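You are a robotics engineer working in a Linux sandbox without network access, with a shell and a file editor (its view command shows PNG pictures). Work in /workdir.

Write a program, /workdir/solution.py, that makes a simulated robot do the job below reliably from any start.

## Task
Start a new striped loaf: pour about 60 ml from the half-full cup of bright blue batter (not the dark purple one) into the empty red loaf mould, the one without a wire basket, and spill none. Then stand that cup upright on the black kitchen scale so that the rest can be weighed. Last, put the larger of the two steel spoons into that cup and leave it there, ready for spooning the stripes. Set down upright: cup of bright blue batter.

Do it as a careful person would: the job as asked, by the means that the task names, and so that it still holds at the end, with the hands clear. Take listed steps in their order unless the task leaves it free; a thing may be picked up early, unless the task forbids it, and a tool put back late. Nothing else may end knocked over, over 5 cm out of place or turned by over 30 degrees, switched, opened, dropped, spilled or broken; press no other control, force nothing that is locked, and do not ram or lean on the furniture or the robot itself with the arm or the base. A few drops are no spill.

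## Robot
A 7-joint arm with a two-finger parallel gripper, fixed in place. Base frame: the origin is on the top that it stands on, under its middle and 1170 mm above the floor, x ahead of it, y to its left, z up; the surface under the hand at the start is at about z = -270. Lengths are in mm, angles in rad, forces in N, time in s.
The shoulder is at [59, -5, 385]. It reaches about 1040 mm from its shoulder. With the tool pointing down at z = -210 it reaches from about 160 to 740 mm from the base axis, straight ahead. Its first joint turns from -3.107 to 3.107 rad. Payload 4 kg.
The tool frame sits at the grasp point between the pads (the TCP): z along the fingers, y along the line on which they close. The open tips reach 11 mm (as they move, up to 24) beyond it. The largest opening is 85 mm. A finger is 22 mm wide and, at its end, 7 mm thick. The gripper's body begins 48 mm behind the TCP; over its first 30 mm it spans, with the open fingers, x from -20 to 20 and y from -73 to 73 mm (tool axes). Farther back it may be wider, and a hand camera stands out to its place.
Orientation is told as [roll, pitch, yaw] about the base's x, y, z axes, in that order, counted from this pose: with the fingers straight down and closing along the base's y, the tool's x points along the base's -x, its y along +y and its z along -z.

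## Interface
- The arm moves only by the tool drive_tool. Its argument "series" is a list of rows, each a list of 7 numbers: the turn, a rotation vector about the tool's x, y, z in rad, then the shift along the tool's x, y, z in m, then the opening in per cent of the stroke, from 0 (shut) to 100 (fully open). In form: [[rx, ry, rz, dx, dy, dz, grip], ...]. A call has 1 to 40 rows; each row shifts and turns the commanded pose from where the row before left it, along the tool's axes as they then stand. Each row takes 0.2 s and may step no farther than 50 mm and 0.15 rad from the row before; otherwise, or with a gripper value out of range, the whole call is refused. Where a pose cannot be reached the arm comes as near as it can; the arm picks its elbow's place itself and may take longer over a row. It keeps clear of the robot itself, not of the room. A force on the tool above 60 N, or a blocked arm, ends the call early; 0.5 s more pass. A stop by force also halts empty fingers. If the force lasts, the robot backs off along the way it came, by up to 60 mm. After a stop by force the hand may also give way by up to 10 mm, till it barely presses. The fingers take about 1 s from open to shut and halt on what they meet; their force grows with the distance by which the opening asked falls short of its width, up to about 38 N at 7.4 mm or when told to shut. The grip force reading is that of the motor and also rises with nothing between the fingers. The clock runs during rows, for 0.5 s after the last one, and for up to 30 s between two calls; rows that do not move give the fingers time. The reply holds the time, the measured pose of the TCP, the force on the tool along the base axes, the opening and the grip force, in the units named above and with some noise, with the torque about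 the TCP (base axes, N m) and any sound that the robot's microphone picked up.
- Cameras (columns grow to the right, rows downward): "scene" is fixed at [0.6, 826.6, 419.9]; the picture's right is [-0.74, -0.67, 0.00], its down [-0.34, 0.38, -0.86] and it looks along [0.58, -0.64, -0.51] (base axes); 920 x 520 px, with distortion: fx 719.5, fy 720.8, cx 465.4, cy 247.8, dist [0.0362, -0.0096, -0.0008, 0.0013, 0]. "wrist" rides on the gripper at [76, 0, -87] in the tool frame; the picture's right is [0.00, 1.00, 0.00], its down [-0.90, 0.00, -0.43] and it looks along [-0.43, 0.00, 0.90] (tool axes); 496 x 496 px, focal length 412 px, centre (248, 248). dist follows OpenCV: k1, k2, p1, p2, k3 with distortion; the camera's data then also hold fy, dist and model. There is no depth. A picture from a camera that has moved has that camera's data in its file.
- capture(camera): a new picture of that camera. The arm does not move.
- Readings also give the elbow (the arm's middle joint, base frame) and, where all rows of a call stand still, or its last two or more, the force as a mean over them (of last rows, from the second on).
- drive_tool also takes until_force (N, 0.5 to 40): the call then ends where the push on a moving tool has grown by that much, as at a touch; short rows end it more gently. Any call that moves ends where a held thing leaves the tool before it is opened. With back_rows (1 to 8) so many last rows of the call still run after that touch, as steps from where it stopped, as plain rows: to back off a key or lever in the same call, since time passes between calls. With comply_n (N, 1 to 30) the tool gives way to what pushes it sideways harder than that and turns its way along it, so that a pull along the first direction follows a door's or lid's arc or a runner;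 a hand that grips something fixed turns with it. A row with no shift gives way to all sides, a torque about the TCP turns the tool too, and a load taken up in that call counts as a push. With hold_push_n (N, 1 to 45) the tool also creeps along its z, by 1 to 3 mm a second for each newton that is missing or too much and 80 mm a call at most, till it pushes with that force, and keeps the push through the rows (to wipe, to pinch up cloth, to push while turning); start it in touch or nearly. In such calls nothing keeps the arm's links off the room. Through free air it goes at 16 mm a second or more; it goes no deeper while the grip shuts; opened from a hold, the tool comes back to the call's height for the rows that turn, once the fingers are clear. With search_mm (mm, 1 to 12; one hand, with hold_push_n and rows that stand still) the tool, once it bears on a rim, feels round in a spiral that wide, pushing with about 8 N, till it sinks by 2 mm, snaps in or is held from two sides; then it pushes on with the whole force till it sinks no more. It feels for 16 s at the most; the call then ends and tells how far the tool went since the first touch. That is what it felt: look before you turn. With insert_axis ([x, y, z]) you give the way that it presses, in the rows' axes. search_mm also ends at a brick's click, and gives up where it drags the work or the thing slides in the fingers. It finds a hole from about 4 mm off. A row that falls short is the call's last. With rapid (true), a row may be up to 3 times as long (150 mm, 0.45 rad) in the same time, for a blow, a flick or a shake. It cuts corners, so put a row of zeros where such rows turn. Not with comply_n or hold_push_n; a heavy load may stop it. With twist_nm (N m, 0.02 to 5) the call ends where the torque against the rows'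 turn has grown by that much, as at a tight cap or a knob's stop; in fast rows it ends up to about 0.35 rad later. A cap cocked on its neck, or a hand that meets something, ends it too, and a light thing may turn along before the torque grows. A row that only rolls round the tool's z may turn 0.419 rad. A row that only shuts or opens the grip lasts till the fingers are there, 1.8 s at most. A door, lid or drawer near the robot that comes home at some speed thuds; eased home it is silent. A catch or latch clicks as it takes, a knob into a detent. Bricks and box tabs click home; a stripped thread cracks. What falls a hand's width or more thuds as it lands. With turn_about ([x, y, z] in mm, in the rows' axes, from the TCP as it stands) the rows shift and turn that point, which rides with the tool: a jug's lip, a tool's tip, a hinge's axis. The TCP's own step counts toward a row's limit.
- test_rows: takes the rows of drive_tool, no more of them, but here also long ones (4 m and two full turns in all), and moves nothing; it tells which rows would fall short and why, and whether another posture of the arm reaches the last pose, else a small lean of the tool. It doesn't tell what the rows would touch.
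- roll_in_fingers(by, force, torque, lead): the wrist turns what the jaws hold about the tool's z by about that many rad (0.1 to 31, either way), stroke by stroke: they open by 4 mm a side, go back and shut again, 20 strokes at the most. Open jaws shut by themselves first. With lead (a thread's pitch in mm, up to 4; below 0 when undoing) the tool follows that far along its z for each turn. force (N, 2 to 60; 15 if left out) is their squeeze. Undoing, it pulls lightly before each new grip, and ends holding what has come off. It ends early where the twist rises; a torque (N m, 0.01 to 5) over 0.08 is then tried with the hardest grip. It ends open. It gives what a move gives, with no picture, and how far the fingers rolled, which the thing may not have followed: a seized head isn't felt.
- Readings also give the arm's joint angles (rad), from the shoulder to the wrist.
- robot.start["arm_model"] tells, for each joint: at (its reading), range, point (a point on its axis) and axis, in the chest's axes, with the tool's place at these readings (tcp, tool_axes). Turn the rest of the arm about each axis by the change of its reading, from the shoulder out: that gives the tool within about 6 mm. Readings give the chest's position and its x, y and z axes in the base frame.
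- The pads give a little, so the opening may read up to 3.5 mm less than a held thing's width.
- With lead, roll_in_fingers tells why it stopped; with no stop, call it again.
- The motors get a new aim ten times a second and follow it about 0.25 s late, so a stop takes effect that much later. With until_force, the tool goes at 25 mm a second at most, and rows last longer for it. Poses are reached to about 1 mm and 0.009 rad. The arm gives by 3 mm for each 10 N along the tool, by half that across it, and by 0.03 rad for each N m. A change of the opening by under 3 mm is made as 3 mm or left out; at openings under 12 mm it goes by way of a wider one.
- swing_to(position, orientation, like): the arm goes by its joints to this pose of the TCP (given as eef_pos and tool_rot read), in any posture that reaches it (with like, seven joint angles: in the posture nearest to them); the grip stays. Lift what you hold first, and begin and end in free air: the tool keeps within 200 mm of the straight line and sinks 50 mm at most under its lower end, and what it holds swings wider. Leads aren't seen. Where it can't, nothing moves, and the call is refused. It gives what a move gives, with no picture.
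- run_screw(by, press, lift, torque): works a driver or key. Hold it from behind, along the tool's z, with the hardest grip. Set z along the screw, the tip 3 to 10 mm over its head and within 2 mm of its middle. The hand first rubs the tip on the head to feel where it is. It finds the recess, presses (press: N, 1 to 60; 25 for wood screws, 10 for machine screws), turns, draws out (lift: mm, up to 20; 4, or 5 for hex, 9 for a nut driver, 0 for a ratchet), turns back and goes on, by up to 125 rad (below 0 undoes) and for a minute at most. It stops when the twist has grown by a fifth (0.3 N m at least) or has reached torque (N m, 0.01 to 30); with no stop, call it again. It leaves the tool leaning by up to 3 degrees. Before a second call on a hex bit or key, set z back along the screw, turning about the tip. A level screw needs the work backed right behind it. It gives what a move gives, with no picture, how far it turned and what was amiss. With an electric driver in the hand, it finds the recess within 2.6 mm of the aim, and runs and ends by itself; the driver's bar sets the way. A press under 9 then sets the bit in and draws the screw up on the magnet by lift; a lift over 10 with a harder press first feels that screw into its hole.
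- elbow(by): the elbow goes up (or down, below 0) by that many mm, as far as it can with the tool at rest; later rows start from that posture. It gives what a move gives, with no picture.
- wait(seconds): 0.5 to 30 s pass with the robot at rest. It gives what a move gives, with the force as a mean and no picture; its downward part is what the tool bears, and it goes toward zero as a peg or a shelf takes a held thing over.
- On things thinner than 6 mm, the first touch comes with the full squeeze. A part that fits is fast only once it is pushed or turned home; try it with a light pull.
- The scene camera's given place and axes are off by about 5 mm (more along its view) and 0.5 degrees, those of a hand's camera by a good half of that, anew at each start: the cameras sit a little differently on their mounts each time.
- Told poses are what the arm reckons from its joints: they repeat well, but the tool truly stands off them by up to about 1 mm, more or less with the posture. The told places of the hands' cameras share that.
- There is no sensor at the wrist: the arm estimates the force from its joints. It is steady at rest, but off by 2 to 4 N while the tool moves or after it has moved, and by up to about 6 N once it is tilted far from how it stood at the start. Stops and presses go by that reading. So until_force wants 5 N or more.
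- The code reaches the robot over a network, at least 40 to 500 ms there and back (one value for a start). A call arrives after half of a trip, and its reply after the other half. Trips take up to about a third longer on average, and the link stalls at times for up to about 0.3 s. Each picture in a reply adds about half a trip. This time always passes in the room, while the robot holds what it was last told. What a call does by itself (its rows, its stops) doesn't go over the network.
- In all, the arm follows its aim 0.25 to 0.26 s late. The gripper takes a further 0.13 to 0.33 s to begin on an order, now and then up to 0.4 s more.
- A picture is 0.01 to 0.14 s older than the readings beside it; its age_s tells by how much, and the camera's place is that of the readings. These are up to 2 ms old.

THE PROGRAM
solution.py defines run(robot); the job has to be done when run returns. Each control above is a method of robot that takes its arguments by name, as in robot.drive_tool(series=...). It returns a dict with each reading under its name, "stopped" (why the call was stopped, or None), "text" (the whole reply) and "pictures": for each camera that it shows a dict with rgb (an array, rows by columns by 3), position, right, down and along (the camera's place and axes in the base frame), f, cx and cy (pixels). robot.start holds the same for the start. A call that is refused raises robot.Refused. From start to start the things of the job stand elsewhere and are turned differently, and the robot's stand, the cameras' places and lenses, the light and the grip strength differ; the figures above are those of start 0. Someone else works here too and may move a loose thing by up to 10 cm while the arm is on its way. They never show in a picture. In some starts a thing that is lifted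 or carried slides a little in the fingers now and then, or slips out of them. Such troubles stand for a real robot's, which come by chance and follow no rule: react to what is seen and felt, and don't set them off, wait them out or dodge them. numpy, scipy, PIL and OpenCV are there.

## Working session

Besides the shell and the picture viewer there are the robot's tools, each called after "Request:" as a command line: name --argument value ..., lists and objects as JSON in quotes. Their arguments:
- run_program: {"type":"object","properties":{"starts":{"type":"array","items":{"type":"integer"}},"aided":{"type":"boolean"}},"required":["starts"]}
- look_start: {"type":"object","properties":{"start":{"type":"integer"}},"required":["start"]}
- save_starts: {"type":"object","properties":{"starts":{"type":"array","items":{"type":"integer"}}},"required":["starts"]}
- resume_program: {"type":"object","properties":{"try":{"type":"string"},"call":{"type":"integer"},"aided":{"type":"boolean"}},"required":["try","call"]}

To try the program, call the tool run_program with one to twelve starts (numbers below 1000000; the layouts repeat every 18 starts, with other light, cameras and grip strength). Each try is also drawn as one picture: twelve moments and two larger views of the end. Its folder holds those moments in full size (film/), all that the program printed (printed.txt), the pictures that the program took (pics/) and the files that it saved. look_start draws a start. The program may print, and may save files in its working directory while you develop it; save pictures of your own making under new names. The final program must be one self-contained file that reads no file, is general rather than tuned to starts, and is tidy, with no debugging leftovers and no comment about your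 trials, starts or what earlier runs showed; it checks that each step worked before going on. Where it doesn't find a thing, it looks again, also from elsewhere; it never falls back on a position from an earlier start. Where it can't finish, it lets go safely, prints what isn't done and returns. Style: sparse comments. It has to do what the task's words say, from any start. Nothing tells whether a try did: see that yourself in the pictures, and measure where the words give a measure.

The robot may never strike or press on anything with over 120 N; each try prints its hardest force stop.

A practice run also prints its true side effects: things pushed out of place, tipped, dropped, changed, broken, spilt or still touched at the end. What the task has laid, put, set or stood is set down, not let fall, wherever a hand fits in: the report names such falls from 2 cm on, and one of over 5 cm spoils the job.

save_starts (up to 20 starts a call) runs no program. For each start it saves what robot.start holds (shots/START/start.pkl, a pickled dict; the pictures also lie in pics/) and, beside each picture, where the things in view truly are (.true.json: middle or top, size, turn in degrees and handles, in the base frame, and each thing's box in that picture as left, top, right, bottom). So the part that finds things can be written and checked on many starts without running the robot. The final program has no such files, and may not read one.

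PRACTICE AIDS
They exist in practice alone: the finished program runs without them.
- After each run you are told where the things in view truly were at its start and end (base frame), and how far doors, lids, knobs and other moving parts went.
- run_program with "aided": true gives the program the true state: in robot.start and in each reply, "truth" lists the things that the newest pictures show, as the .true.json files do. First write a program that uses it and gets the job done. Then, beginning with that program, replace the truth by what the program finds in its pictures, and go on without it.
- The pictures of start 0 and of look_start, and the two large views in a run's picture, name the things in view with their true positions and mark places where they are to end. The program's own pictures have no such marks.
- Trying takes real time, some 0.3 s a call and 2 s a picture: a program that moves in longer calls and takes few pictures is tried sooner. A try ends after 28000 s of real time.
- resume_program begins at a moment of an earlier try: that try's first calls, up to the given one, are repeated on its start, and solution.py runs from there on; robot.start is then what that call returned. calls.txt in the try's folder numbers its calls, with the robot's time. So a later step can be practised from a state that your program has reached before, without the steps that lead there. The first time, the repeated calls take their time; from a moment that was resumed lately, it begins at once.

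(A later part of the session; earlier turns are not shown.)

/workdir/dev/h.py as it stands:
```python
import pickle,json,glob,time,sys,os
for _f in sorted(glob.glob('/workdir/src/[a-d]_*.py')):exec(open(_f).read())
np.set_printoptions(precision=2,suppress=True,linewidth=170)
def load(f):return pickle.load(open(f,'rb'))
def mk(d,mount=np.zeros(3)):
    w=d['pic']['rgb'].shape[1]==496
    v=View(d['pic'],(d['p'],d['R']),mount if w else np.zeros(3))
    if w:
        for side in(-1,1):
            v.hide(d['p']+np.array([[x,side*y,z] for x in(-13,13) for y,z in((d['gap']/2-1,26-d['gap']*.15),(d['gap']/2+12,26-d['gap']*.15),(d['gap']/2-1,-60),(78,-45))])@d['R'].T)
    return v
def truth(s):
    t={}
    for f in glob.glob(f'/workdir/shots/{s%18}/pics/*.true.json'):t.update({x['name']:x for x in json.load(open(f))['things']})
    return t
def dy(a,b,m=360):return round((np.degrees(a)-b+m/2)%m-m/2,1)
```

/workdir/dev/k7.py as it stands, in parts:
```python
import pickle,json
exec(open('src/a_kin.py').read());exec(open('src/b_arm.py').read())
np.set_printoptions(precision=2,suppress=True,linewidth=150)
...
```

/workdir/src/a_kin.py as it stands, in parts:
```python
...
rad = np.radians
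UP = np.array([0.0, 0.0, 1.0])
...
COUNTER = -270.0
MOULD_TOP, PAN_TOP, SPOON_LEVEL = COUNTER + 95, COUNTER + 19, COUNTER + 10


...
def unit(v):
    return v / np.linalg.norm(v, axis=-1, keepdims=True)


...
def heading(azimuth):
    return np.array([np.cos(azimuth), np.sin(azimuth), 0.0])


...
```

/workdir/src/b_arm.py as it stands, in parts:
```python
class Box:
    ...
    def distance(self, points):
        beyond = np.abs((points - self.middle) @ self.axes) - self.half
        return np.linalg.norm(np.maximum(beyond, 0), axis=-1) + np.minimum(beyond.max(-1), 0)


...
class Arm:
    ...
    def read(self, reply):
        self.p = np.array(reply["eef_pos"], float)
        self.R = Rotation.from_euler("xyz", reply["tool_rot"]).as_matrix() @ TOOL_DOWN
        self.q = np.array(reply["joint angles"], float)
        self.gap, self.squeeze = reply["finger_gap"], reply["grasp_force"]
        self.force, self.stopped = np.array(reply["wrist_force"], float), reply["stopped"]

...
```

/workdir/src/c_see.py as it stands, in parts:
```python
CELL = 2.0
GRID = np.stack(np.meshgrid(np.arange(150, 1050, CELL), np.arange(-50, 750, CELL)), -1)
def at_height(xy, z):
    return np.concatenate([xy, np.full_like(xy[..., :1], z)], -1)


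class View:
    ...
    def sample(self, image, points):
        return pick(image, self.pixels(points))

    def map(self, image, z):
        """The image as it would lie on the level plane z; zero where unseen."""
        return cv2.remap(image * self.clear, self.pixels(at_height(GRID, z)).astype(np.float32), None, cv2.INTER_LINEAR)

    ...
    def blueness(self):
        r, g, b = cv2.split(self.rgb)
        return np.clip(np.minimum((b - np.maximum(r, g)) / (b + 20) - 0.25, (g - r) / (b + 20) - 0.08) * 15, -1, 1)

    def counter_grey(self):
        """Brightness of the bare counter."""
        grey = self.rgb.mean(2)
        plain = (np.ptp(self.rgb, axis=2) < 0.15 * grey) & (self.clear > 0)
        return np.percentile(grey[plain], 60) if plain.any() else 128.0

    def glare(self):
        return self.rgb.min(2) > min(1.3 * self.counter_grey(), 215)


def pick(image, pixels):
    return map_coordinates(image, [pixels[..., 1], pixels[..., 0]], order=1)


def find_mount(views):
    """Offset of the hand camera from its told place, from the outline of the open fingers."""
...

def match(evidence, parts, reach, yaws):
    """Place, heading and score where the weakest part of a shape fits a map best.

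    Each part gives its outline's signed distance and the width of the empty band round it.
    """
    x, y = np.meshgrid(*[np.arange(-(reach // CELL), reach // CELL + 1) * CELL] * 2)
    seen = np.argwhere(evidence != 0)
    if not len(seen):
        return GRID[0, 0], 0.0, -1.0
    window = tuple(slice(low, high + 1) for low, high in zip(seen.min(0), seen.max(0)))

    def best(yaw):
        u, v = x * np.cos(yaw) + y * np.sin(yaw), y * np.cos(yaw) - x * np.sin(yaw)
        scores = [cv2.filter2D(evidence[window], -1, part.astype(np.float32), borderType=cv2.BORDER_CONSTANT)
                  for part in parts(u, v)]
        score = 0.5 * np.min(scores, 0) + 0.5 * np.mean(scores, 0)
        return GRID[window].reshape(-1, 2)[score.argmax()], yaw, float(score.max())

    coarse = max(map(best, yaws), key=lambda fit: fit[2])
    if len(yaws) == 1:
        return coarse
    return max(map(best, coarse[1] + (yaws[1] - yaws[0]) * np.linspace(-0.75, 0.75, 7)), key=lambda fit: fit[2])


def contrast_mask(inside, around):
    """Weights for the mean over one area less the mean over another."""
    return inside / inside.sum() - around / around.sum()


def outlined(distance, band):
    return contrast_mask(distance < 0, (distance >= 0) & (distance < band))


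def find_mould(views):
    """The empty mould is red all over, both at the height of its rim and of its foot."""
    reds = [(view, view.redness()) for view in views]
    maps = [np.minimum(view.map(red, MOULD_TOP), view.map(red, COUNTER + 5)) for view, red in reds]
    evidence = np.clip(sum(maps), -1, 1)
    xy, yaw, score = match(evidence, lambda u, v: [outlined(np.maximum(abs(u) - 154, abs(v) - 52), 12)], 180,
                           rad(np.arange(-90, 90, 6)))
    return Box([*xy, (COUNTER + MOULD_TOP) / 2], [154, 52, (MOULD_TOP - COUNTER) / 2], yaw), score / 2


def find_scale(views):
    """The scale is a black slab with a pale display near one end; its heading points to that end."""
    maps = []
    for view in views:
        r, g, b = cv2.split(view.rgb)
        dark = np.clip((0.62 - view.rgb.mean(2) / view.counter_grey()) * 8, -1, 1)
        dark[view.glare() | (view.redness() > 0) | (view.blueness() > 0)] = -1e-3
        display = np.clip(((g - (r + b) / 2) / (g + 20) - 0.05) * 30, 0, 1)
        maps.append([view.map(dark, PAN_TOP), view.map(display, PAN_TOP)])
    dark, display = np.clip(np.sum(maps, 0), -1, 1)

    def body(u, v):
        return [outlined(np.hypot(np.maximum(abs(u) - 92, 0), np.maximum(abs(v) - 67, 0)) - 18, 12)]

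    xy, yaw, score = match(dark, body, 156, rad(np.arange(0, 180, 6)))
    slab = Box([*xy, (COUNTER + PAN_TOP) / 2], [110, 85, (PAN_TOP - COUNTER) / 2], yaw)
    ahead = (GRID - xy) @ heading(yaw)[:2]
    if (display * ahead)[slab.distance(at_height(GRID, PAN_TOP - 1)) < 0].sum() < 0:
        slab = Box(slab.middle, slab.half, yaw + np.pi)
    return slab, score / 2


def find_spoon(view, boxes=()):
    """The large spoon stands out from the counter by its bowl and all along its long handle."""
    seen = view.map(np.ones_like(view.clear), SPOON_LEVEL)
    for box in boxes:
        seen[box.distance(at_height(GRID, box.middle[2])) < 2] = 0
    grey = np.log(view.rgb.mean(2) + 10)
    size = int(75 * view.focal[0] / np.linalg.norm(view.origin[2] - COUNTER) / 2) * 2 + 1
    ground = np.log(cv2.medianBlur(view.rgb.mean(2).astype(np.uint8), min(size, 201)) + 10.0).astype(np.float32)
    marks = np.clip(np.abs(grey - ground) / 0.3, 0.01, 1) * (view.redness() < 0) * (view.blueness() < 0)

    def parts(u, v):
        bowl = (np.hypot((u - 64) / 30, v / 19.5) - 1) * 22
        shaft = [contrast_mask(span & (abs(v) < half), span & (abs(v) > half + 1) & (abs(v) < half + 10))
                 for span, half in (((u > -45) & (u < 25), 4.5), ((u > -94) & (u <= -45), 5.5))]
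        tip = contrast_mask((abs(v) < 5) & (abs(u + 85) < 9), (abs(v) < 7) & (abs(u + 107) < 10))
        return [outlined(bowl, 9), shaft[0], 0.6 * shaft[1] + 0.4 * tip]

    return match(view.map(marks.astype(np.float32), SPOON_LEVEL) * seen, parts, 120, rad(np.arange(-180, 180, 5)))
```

View /workdir/dev/v.png

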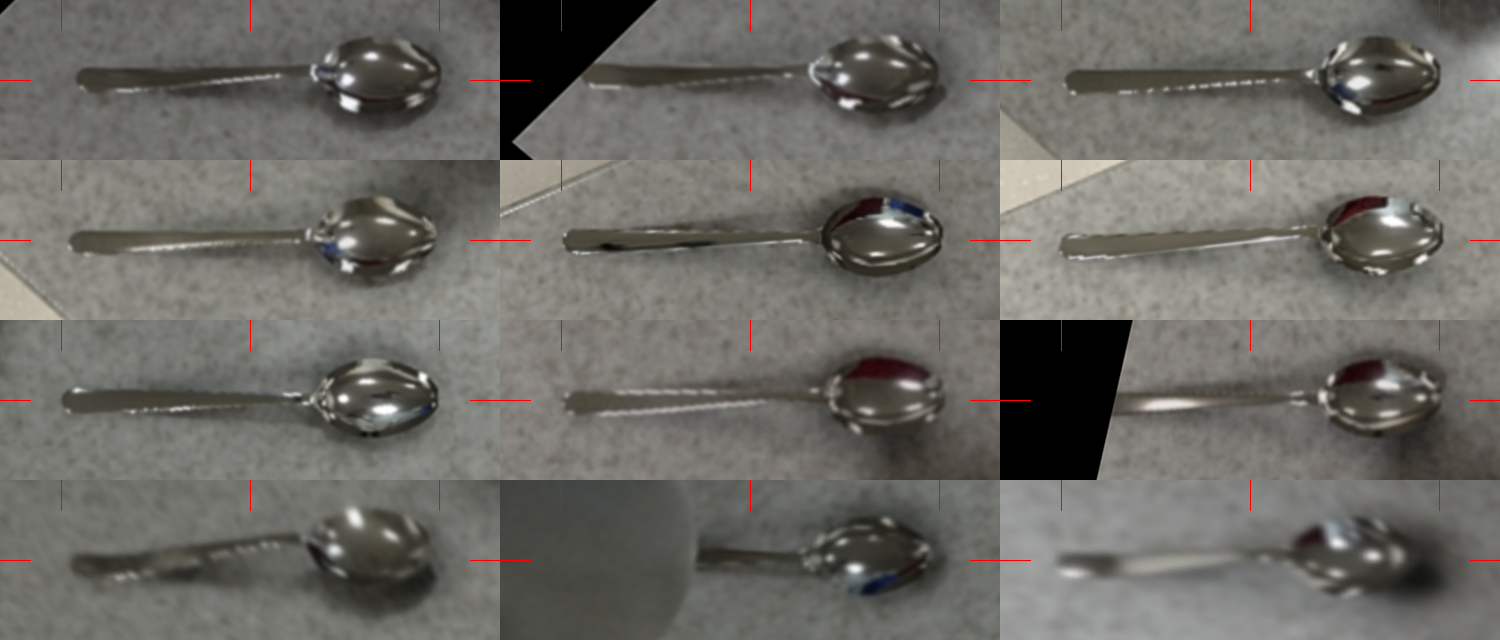

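```bash
cd /workdir && python3 - <<'E'
s=open('src/c_see.py').read()
a=s.index("def match(");b=s.index("def contrast_mask")
s=s[:a]+'''def match(maps, parts, reach, yaws):
    """Place, heading and score where the parts of a shape, each on its own map, fit best."""
    x, y = np.meshgrid(*[np.arange(-(reach // CELL), reach // CELL + 1) * CELL] * 2)
    seen = np.argwhere(maps[0] != 0)
    if not len(seen):
        return GRID[0, 0], 0.0, -1.0
    window = tuple(slice(low, high + 1) for low, high in zip(seen.min(0), seen.max(0)))

    def best(yaw):
        masks = parts(x * np.cos(yaw) + y * np.sin(yaw), y * np.cos(yaw) - x * np.sin(yaw))
        scores = [cv2.filter2D(evidence[window], -1, mask.astype(np.float32), borderType=cv2.BORDER_CONSTANT)
                  for evidence, mask in zip(maps, masks)]
        score = (np.min(scores, 0) + np.mean(scores, 0)) / 4
        return GRID[window].reshape(-1, 2)[score.argmax()], yaw, float(score.max())

    fit = max(map(best, yaws), key=lambda fit: fit[2])
    if len(yaws) > 1:
        fit = max(map(best, fit[1] + (yaws[1] - yaws[0]) * np.linspace(-0.75, 0.75, 7)), key=lambda fit: fit[2])
    return fit


'''+s[b:]
s=s.replace("match(evidence, lambda u, v","match([evidence], lambda u, v").replace("match(dark, body","match([dark], body").replace("score / 2","score")
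a=s.index("def find_spoon")
s=s[:a]+'''def find_spoon(view, boxes=()):
    """The large spoon stands out from the bare counter by its bowl and all along its long handle."""
    size = int(32 * view.focal[0] / (view.origin[2] - COUNTER)) * 2 + 1
    ground = cv2.medianBlur(view.rgb.astype(np.uint8), min(size, 201)).astype(np.float32)
    bare = (np.ptp(ground, axis=2) < 0.3 * ground.mean(2)) & (ground.mean(2) > 0.33 * view.counter_grey())
    change = np.log((view.rgb + 10) / (ground + 10))
    tint = cv2.GaussianBlur(change[..., 0] - change[..., 2], (0, 0), 1.2)
    grey = np.log(view.rgb.mean(2) + 10)
    detail = cv2.GaussianBlur(np.abs(grey - cv2.GaussianBlur(grey, (0, 0), 2)), (0, 0), 1)
    marks = np.sqrt((change.mean(2) / 0.45) ** 2 + (tint / 0.1) ** 2 + (detail / 0.1) ** 2)
    marks = (np.clip(3 * marks - 1.7, -1, 1) * bare).astype(np.float32)
    free = np.all([GRID[..., 1] > 150] + [box.distance(at_height(GRID, box.middle[2])) > 0 for box in boxes], 0)

    def parts(u, v):
        beside = abs(v) - (3.9 - u / 42)
        shaft = [contrast_mask(span & (beside < 0), span & (beside > 1.5) & (beside < 10))
                 for span in (abs(u + 10) < 35, abs(u + 70) < 25)]
        end = contrast_mask((abs(v) < 5) & (abs(u + 86) < 8), (abs(v) < 7) & (abs(u + 106) < 10))
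        return outlined((np.hypot((u - 64) / 30, v / 19.5) - 1) * 22, 9), shaft[0], 0.6 * shaft[1] + 0.4 * end

    maps = [view.map(marks, COUNTER + height) * free for height in (13, 10, 4)]
    return match(maps, parts, 120, rad(np.arange(-180, 180, 4)))
'''
open('src/c_see.py','w').write(s)
s=open('src/a_kin.py').read()
s=s.replace("MOULD_TOP, PAN_TOP, SPOON_LEVEL = COUNTER + 95, COUNTER + 19, COUNTER + 10\n","MOULD_TOP, PAN_TOP = COUNTER + 95, COUNTER + 19\n")
open('src/a_kin.py','w').write(s)
E
cat > dev/f2.py <<'E'
exec(open('dev/h.py').read())
def one(s,v):
    t=truth(s);xy,yaw,s3=find_spoon(v);e=xy-t['spoon']['centre'][:2]
    c=np.array(t['spoon']['centre'],float);h=heading(rad(t['spoon']['yaw']))
    vis=v.sample(v.clear,c+np.linspace(-94,94,9)[:,None]*h).mean()
    return f"[{vis:.1f}] {s3:.2f} "+(f"{e@h[:2]:.0f},{e@[-h[1],h[0]]:.0f},{dy(yaw,t['spoon']['yaw'])}" if np.hypot(*e)<20 else f'X{xy}')
for d in ['013_start0','013_start13','013_start15','013_start8','011_start12']:
    s=int(d.split('start')[1])
    D=[load(f) for f in sorted(glob.glob(f'runs/{d}/0*_w.pkl'))]
    m=find_mount([mk(x) for x in D])
    print(d,' | '.join(one(s,v) for v in [mk(x,m) for x in D]))
class R_:pass
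for s in range(18):
    r=R_();r.start=load(f'shots/{s}/start.pkl');a=Arm(r)
    print(s,' | '.join(one(s,mk(dict(pic=r.start['pictures'][c],p=a.p,R=a.R,gap=85))) for c in('scene','wrist')))
E
python3 dev/f2.py
```

```text
013_start0 [1.0] 0.54 4,4,0.0 | [1.0] 0.66 3,2,-1.0 | [0.0] 0.37 X[336. 228.] | [0.9] 0.52 4,4,0.0
013_start13 [1.0] 0.57 2,1,0.0 | [0.7] 0.31 -4,3,3.0 | [0.0] 0.37 X[338. 230.] | [1.0] 0.58 -1,-2,-1.0
013_start15 [1.0] 0.58 4,2,0.0 | [0.7] 0.28 X[640. 428.] | [0.0] 0.40 X[338. 230.] | [1.0] 0.59 2,1,1.0
013_start8 [1.0] 0.61 1,0,1.0 | [0.2] 0.38 X[966. 348.] | [0.0] 0.40 X[294. 272.] | [1.0] 0.61 -1,2,1.0
011_start12 [0.8] 0.42 9,3,4.0 | [1.0] 0.61 1,3,2.0 | [0.0] 0.35 X[674. 180.] | [0.2] 0.33 X[830. 286.]
0 [1.0] 0.45 1,7,1.0 | [0.0] 0.21 X[706. 220.]
1 [1.0] 0.45 X[226. 282.] | [0.6] 0.40 X[290. 274.]
2 [1.0] 0.48 -1,0,-1.0 | [0.0] 0.27 X[714. 206.]
3 [1.0] 0.50 -5,-4,-1.0 | [0.0] 0.31 X[492. 294.]
4 [1.0] 0.50 8,-2,0.0 | [0.0] 0.29 X[732. 202.]
5 [1.0] 0.49 -3,12,-3.0 | [0.0] 0.35 X[914. 242.]
6 [1.0] 0.48 6,0,2.0 | [1.0] 0.50 15,-7,-2.0
7 [1.0] 0.50 13,-2,-3.0 | [1.0] 0.48 -2,6,1.0
8 [1.0] 0.54 5,3,-1.0 | [0.0] 0.31 X[860. 288.]
9 [1.0] 0.55 -1,6,1.0 | [0.4] 0.39 X[676. 232.]
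10 [1.0] 0.50 X[618. 496.] | [0.6] 0.40 1,-5,-3.0
11 [1.0] 0.50 13,0,-1.0 | [0.2] 0.33 X[226. 236.]
12 [1.0] 0.46 -15,0,2.0 | [0.7] 0.37 X[342. 230.]
13 [1.0] 0.47 X[280. 238.] | [0.0] 0.32 X[412. 304.]
14 [1.0] 0.57 11,-6,1.0 | [0.0] 0.35 X[894. 240.]
15 [1.0] 0.56 -4,-2,1.0 | [0.3] 0.35 X[672. 174.]
16 [1.0] 0.44 -0,-4,2.0 | [0.0] 0.34 X[968. 294.]
17 [1.0] 0.44 X[290. 242.] | [0.2] 0.33 X[364. 310.]
```

```bash
cd /workdir && python3 - <<'E'
s=open('src/c_see.py').read()
s=s.replace("""    marks = (np.clip(3 * marks - 1.7, -1, 1) * bare).astype(np.float32)
""","""    marks = (np.clip(3 * marks - 0.7, 0.01, 2) * bare * (np.abs(tint) < 0.3)).astype(np.float32)
""")
open('src/c_see.py','w').write(s)
E
python3 dev/f2.py
```

```text
013_start0 [1.0] 0.53 4,4,0.0 | [1.0] 0.61 3,2,0.0 | [0.0] 0.37 X[338. 232.] | [0.9] 0.56 4,4,0.0
013_start13 [1.0] 0.55 2,1,0.0 | [0.7] 0.34 X[712. 394.] | [0.0] 0.37 X[340. 232.] | [1.0] 0.56 -1,-2,-1.0
013_start15 [1.0] 0.57 3,-1,-3.0 | [0.7] 0.42 X[608. 422.] | [0.0] 0.41 X[340. 234.] | [1.0] 0.55 4,-0,0.0
013_start8 [1.0] 0.60 1,0,1.0 | [0.2] 0.45 X[654. 496.] | [0.0] 0.42 X[288. 244.] | [1.0] 0.61 -1,2,1.0
011_start12 [0.8] 0.45 X[588. 472.] | [1.0] 0.51 1,3,2.0 | [0.0] 0.43 X[674. 180.] | [0.2] 0.44 X[824. 288.]
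0 [1.0] 0.48 X[344. 238.] | [0.0] 0.30 X[712. 226.]
1 [1.0] 0.48 X[664. 260.] | [0.6] 0.48 X[290. 274.]
2 [1.0] 0.48 -1,0,-1.0 | [0.0] 0.44 X[768. 222.]
3 [1.0] 0.50 -5,-4,-1.0 | [0.0] 0.34 X[494. 292.]
4 [1.0] 0.49 8,-2,0.0 | [0.0] 0.42 X[760. 210.]
5 [1.0] 0.45 1,18,4.0 | [0.0] 0.42 X[862. 228.]
6 [1.0] 0.46 X[276. 248.] | [1.0] 0.49 15,-7,-2.0
7 [1.0] 0.50 X[226. 246.] | [1.0] 0.47 -2,6,1.0
8 [1.0] 0.50 5,3,-1.0 | [0.0] 0.34 X[694. 256.]
9 [1.0] 0.55 -1,6,1.0 | [0.4] 0.51 X[690. 238.]
10 [1.0] 0.50 X[618. 496.] | [0.6] 0.46 X[674. 384.]
11 [1.0] 0.50 13,0,-1.0 | [0.2] 0.49 X[660. 184.]
12 [1.0] 0.46 -15,0,2.0 | [0.7] 0.43 X[666. 176.]
13 [1.0] 0.49 X[280. 238.] | [0.0] 0.41 X[682. 188.]
14 [1.0] 0.57 11,-6,1.0 | [0.0] 0.33 X[930. 250.]
15 [1.0] 0.56 -4,-2,1.0 | [0.3] 0.46 X[672. 174.]
16 [1.0] 0.49 X[282. 236.] | [0.0] 0.40 X[852. 254.]
17 [1.0] 0.53 X[290. 244.] | [0.2] 0.48 X[680. 206.]
```

```bash
cd /workdir && python3 - <<'E'
s=open('src/c_see.py').read()
a=s.index("def find_spoon")
s=s[:a]+'''def find_spoon(view):
    """The large spoon stands out from the bare counter by its bowl and all along its long handle."""
    size = int(32 * view.focal[0] / (view.origin[2] - COUNTER)) * 2 + 1
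    ground = cv2.medianBlur(view.rgb.astype(np.uint8), min(size, 201)).astype(np.float32)
    bare = (np.ptp(ground, axis=2) < 0.3 * ground.mean(2)) & (ground.mean(2) > 0.33 * view.counter_grey())
    change = np.log((view.rgb + 10) / (ground + 10))
    tint = cv2.GaussianBlur(change[..., 0] - change[..., 2], (0, 0), 1.2)
    grey = np.log(view.rgb.mean(2) + 10)
    detail = cv2.GaussianBlur(np.abs(grey - cv2.GaussianBlur(grey, (0, 0), 2)), (0, 0), 1)
    marks = np.sqrt((change.mean(2) / 0.45) ** 2 + (tint / 0.1) ** 2 + (detail / 0.1) ** 2)
    marks = (np.clip(3 * marks - 1.7, -1, 1) * bare).astype(np.float32)

    def parts(u, v):
        bowl, beside = (np.hypot((u - 64) / 30, v / 19.5) - 1) * 22, abs(v) - (3.9 - u / 42)
        ring, flank = (bowl > 1) & (bowl < 11), (beside > 1.5) & (beside < 10)
        return ([contrast_mask(bowl < 0, ring & side) for side in (v > 8, v < -8, u > 85)]
                + [contrast_mask(span & (beside < 0), span & flank & side)
                   for span in (abs(u + 10) < 35, abs(u + 70) < 25) for side in (v > 0, v < 0)]
                + [contrast_mask((beside < 0) & (abs(u + 82) < 12), (beside < 2) & (abs(u + 106) < 10))])

    bowl, neck, end = (view.map(marks, COUNTER + height) for height in (13, 10, 4))
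    return match([bowl] * 3 + [neck] * 2 + [end] * 3, parts, 120, rad(np.arange(-180, 180, 4)))
'''
open('src/c_see.py','w').write(s)
E
nproc; time python3 dev/f2.py
```

```text
2
013_start0 [1.0] 0.53 2,0,-1.0 | [1.0] 0.75 3,2,-1.0 | [0.0] 0.36 X[274. 206.] | [0.9] 0.58 8,2,-2.0
013_start13 [1.0] 0.64 1,-1,0.0 | [0.7] 0.27 -2,2,-0.0 | [0.0] 0.35 X[406.  90.] | [1.0] 0.67 1,-1,0.0
013_start15 [1.0] 0.67 4,2,1.0 | [0.7] 0.22 X[638. 426.] | [0.0] 0.37 X[340. 230.] | [1.0] 0.67 0,0,0.0
013_start8 [1.0] 0.67 -3,-1,0.0 | [0.2] 0.39 X[962. 346.] | [0.0] 0.38 X[290. 216.] | [1.0] 0.64 -1,-0,0.0
011_start12 [0.8] 0.40 13,-1,0.0 | [1.0] 0.63 1,1,0.0 | [0.0] 0.38 X[342. 164.] | [0.2] 0.26 X[850. 282.]
0 [1.0] 0.43 X[278. 206.] | [0.0] 0.35 X[728.  74.]
1 [1.0] 0.42 X[224. 270.] | [0.6] 0.34 X[228. 288.]
2 [1.0] 0.44 X[276. 214.] | [0.0] 0.28 X[882.  98.]
3 [1.0] 0.54 -4,-2,1.0 | [0.0] 0.43 X[478.  80.]
4 [1.0] 0.57 10,-2,0.0 | [0.0] 0.40 X[486.  90.]
5 [1.0] 0.50 3,14,1.0 | [0.0] 0.43 X[488.  86.]
6 [1.0] 0.45 X[276. 248.] | [1.0] 0.57 10,-5,1.0
7 [1.0] 0.52 10,1,0.0 | [1.0] 0.44 1,0,-3.0
8 [1.0] 0.61 5,3,1.0 | [0.0] 0.30 X[924. 240.]
9 [1.0] 0.59 -5,7,1.0 | [0.4] 0.32 X[660. 226.]
10 [1.0] 0.43 X[614. 498.] | [0.6] 0.38 X[410.  88.]
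11 [1.0] 0.49 X[408. 520.] | [0.2] 0.37 X[226. 232.]
12 [1.0] 0.42 3,-1,0.0 | [0.7] 0.36 X[658. 172.]
13 [1.0] 0.40 X[282. 232.] | [0.0] 0.37 X[276. 204.]
14 [1.0] 0.69 15,-6,2.0 | [0.0] 0.35 X[990. 210.]
15 [1.0] 0.53 -5,2,1.0 | [0.3] 0.40 X[328. 180.]
16 [1.0] 0.43 X[220. 246.] | [0.0] 0.35 X[964. 290.]
17 [1.0] 0.41 3,3,-1.0 | [0.2] 0.32 X[352. 114.]
real	2m51.484s
user	2m51.046s
sys	0m0.652s
```

```bash
cd /workdir
cat > src/d_cup.py <<'E'


RIM, CUP_HEIGHT, TAPER = 43.6, 99.0, 0.09


def ring(axis, angles):
    """Unit vectors round an axis."""
    first = unit(np.cross([0.6, 0.8, 0.0], axis))
    return np.cos(angles)[:, None] * first + np.sin(angles)[:, None] * np.cross(axis, first)


def cup_points(rim, axis):
    spokes = ring(axis, np.linspace(0, 2 * np.pi, 24))
    return np.vstack([rim + (RIM + 3) * spokes, rim - CUP_HEIGHT * axis + (RIM - 7) * spokes])


def fit_rim(view, rim, axis, spans=(25, 10, 4), stiffness=0.02):
    """Refine the middle and axis of the cup's pale rim; also gives the share of it that was seen."""
    pale = view.rgb.min(2)

    def misses(pixels, rim, axis):
        rays = view.rays(pixels)
        spokes = unit(view.origin + rays * ((rim - view.origin) @ axis / (rays @ axis))[:, None] - rim)
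        near = view.pixels(rim + RIM * spokes)
        tangent = unit(view.pixels(rim + RIM * spokes + 0.01 * np.cross(axis, spokes)) - near)
        return (pixels - near)[:, 0] * tangent[:, 1] - (pixels - near)[:, 1] * tangent[:, 0]

    for span in spans:
        points = rim + RIM * ring(axis, np.linspace(0, 2 * np.pi, 180, endpoint=False))
        pixels = view.pixels(points)
        normal = unit(np.roll(pixels, -1, 0) - np.roll(pixels, 1, 0))[:, ::-1] * [1, -1]
        width = np.maximum(1.1 * view.focal[0] / ((points - view.origin) @ view.axes[2]), 0.9)
        steps = np.arange(-span, span + 0.1, 0.5)
        left, *middle, right = (pick(pale, pixels[:, None] + normal[:, None] * (steps + k * width[:, None])[..., None])
                                for k in (-1.7, -0.6, 0, 0.6, 1.7))
        ridge = 1.5 * np.mean(middle, 0) - np.maximum(left, right) - (left + right) / 4
        pixels = pixels + normal * steps[ridge.argmax(1), None]
        pixels = pixels[(ridge.max(1) > 12) & (pixels > 6).all(1) & (pixels < len(pale) - 7).all(1)]
        if len(pixels) < 20:
            return rim, axis, 0.0
        sideways = ring(axis, np.array([0, np.pi / 2])) / 50
        weights = np.array([0.02, 0.02, stiffness, stiffness, stiffness])
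        x = least_squares(lambda x: np.r_[misses(pixels, rim + x[:3], unit(axis + x[3:] @ sideways)), weights * x],
                          np.zeros(5), loss="cauchy", f_scale=max(span / 6, 0.7), x_scale=1 / (1 + weights)).x if stiffness < 1 else \
            np.r_[least_squares(lambda x: misses(pixels, rim + [*x, 0], axis), np.zeros(2), loss="cauchy",
                                f_scale=max(span / 6, 0.7)).x, 0, 0, 0]
        rim, axis = rim + x[:3], unit(axis + x[3:] @ sideways)
    return rim, axis, (np.abs(misses(pixels, rim, axis)) < 1.5).sum() / 180


def find_cup(view, floor=COUNTER):
    """A standing cup of bright blue batter: a blue disc under a pale ring. Gives the rim's middle."""
    top = floor + CUP_HEIGHT
    pale = view.rgb.min(2)
    ridge = np.clip(cv2.morphologyEx(pale, cv2.MORPH_TOPHAT, np.ones((9, 9))) / 25, 0.01, 2)
    blue = view.blueness()
    blue[view.glare()] = 0.2

    def parts(u, v):
        r = np.hypot(u, v)
        return contrast_mask(r < 35, (r > 60) & (r < 72)), contrast_mask(abs(r - RIM) < 2, abs(abs(r - RIM) - 6) < 2)

    xy, _, score = match([view.map(blue, floor + 45), view.map(ridge, top)], parts, 74, [0.0])
    rim, _, seen = fit_rim(view, np.array([*xy, top]), UP, (10, 4), 1)
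    return rim, score if seen > 0.3 else 0.0


def shore_scores(view, rim, depths):
    """For each depth under the rim, how well a level edge of the batter shows there."""
    spokes = ring(UP, np.linspace(0, 2 * np.pi, 120, endpoint=False))
    spokes = spokes[spokes @ (view.origin - rim) < 25]
    shore = rim - depths[:, None, None] * UP + (RIM - 1 - TAPER * depths)[:, None, None] * spokes
    above, below = (np.stack([view.sample(view.rgb[..., k], shore + lift * UP) for k in range(3)], -1)
                    for lift in (0.5, -0.5))
    return (np.minimum(np.linalg.norm(above - below, axis=-1), 20) * view.sample(view.clear, shore)).mean(1)


def volume(depth):
    """Millilitres in the upright cup when the surface lies this far under the rim."""
    top, bottom = RIM - 1 - TAPER * np.array([depth, CUP_HEIGHT - 2])
    return np.pi * (CUP_HEIGHT - 2 - depth) * (top ** 2 + top * bottom + bottom ** 2) / 3000
E
cat > dev/f4.py <<'E'
exec(open('dev/h.py').read())
dep=np.arange(25,70,.2)
for d in ['013_start0','013_start13','013_start15','013_start8','011_start12']:
    s=int(d.split('start')[1]);t=truth(s)
    D=[load(f) for f in sorted(glob.glob(f'runs/{d}/0*_w.pkl'))]
    m=find_mount([mk(x) for x in D])
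    for k,x in enumerate(D):
        v=mk(x,m);rim,sc=find_cup(v);e=rim[:2]-t['cup of blue batter']['centre'][:2]
        o=f'{d} {k} {sc:.2f} {e}'
        if np.hypot(*e)<20:
            r2,n2,seen=fit_rim(v,rim,UP,(4,4));S=shore_scores(v,rim,dep)
            o+=f' free {r2-rim} {n2} {seen:.2f} depth {dep[S.argmax()]:.1f} {S.max():.1f} {np.median(S):.1f} {volume(dep[S.argmax()]):.0f}'
        print(o)
E
python3 dev/f4.py
```

```text
013_start0 0 0.00 [-1.49 -0.49] free [0.3  1.96 5.73] [-0.01  0.02  1.  ] 0.32 depth 47.8 16.7 4.9 202
013_start0 1 0.00 [-0.3 -0.7] free [ -3.23  -2.82 -13.39] [-0.05  0.14  0.99] 0.23 depth 29.2 1.1 0.4 291
013_start0 2 0.36 [ 0.34 -2.69] free [-1.78 -0.73  5.  ] [-0.   -0.01  1.  ] 0.60 depth 45.6 9.2 1.9 212
013_start0 3 0.56 [-1.42 -2.47] free [-1.1   1.31  6.18] [-0.01  0.    1.  ] 0.94 depth 45.4 9.1 2.8 213
013_start13 0 0.24 [ 2.12 -1.26] free [-1.28  4.46  7.51] [-0.02 -0.02  1.  ] 0.41 depth 50.0 17.7 5.7 191
013_start13 1 0.34 [ 1.48 -1.45] free [0.9  0.64 2.98] [-0.03  0.02  1.  ] 0.44 depth 47.6 3.9 0.5 202
013_start13 2 0.41 [ 0.95 -1.55] free [-2.62 -0.87  6.07] [0. 0. 1.] 0.67 depth 44.8 10.6 2.3 215
013_start13 3 0.57 [ 1.94 -1.14] free [-2.9   1.92  6.26] [-0.02  0.01  1.  ] 0.99 depth 48.2 14.6 3.1 200
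013_start15 0 0.38 [0.74 1.02] free [-0.9   1.97  4.52] [-0.    0.01  1.  ] 0.67 depth 45.4 10.5 5.1 213
013_start15 1 0.37 [0.71 0.38] free [1.02 0.65 6.33] [-0.02 -0.    1.  ] 0.63 depth 49.0 10.0 4.5 196
013_start15 2 0.38 [-0.38 -0.46] free [-3.06 -0.76  6.6 ] [ 0.   -0.02  1.  ] 0.51 depth 45.4 12.1 2.7 213
013_start15 3 0.57 [0.18 1.1 ] free [-2.99  1.18  6.06] [0.01 0.01 1.  ] 0.94 depth 46.2 12.8 3.6 209
013_start8 0 0.40 [ 1.64 -0.92] free [-1.27  2.77  7.59] [-0.02 -0.01  1.  ] 0.65 depth 53.8 12.4 4.4 174
013_start8 1 0.00 [ 1.96 -0.78] free [ 1.6   0.01 10.55] [ 0.13 -0.01  0.99] 0.29 depth 45.6 0.4 0.1 212
013_start8 2 0.16 [-0.05 -0.63] free [-0.75 -1.25 -0.33] [0.05 0.07 1.  ] 0.38 depth 44.8 2.7 1.3 215
013_start8 3 0.64 [1.07 0.01] free [-2.36 -0.12  6.69] [0. 0. 1.] 0.94 depth 46.4 8.6 2.1 208
011_start12 0 0.00 [375.59 253.5 ]
011_start12 1 0.34 [1.23 0.55] free [1.4  1.37 6.78] [-0.01 -0.07  1.  ] 0.53 depth 54.8 6.2 1.7 170
011_start12 2 0.29 [-1.08 -0.6 ] free [ 0.06 -0.28 -0.37] [ 0.06 -0.    1.  ] 0.44 depth 37.8 1.4 0.7 249
011_start12 3 0.00 [ 182.74 -116.72]
```

```bash
cd /workdir && cat > dev/f5.py <<'E'
exec(open('dev/h.py').read())
out=[]
for d in ['013_start0','013_start13','013_start15','013_start8']:
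    s=int(d.split('start')[1]);t=truth(s)
    D=[load(f) for f in sorted(glob.glob(f'runs/{d}/0*_w.pkl'))]
    m=find_mount([mk(x) for x in D]);L=[]
    for k,x in enumerate(D):
        v=mk(x,m);rim,sc=find_cup(v)
        r2,n2,seen=fit_rim(v,rim,UP,(4,4,3))
        if seen>.4:L.append((v.origin,r2))
    def res(x):return np.concatenate([o+(r-o)*x[3]-x[:3] for o,r in L])
    o=least_squares(res,[*L[0][1],1]);print(d,len(L),o.x[:3],o.x[3]*RIM,np.abs(o.fun).max().round(2),t['cup of blue batter']['centre'])
    c=o.x[:3];v=mk(D[3],m);u=v.pixels(c).astype(int)
    out.append(cv2.resize(D[3]['pic']['rgb'][u[1]-62:u[1]+78,u[0]-65:u[0]+65],None,fx=3.3,fy=3.3,interpolation=cv2.INTER_CUBIC) if u[1]>62 else None)
out=[o for o in out if o is not None]
cv2.imwrite('dev/v.png',np.hstack(out)[:,:,::-1])
E
python3 dev/f5.py
```

```text
013_start0 2 [ 440.54  383.88 -169.92] 44.20815979281608 0.66 [441.0, 386.0, -220.0]
013_start13 4 [ 452.6   381.35 -170.68] 44.32675443157462 3.14 [452.0, 382.0, -220.0]
013_start15 4 [ 500.21  370.14 -170.73] 44.41508469040958 1.1 [500.0, 370.0, -220.0]
013_start8 2 [ 456.5   433.62 -168.82] 44.255307225868776 0.38 [456.0, 434.0, -220.0]
```

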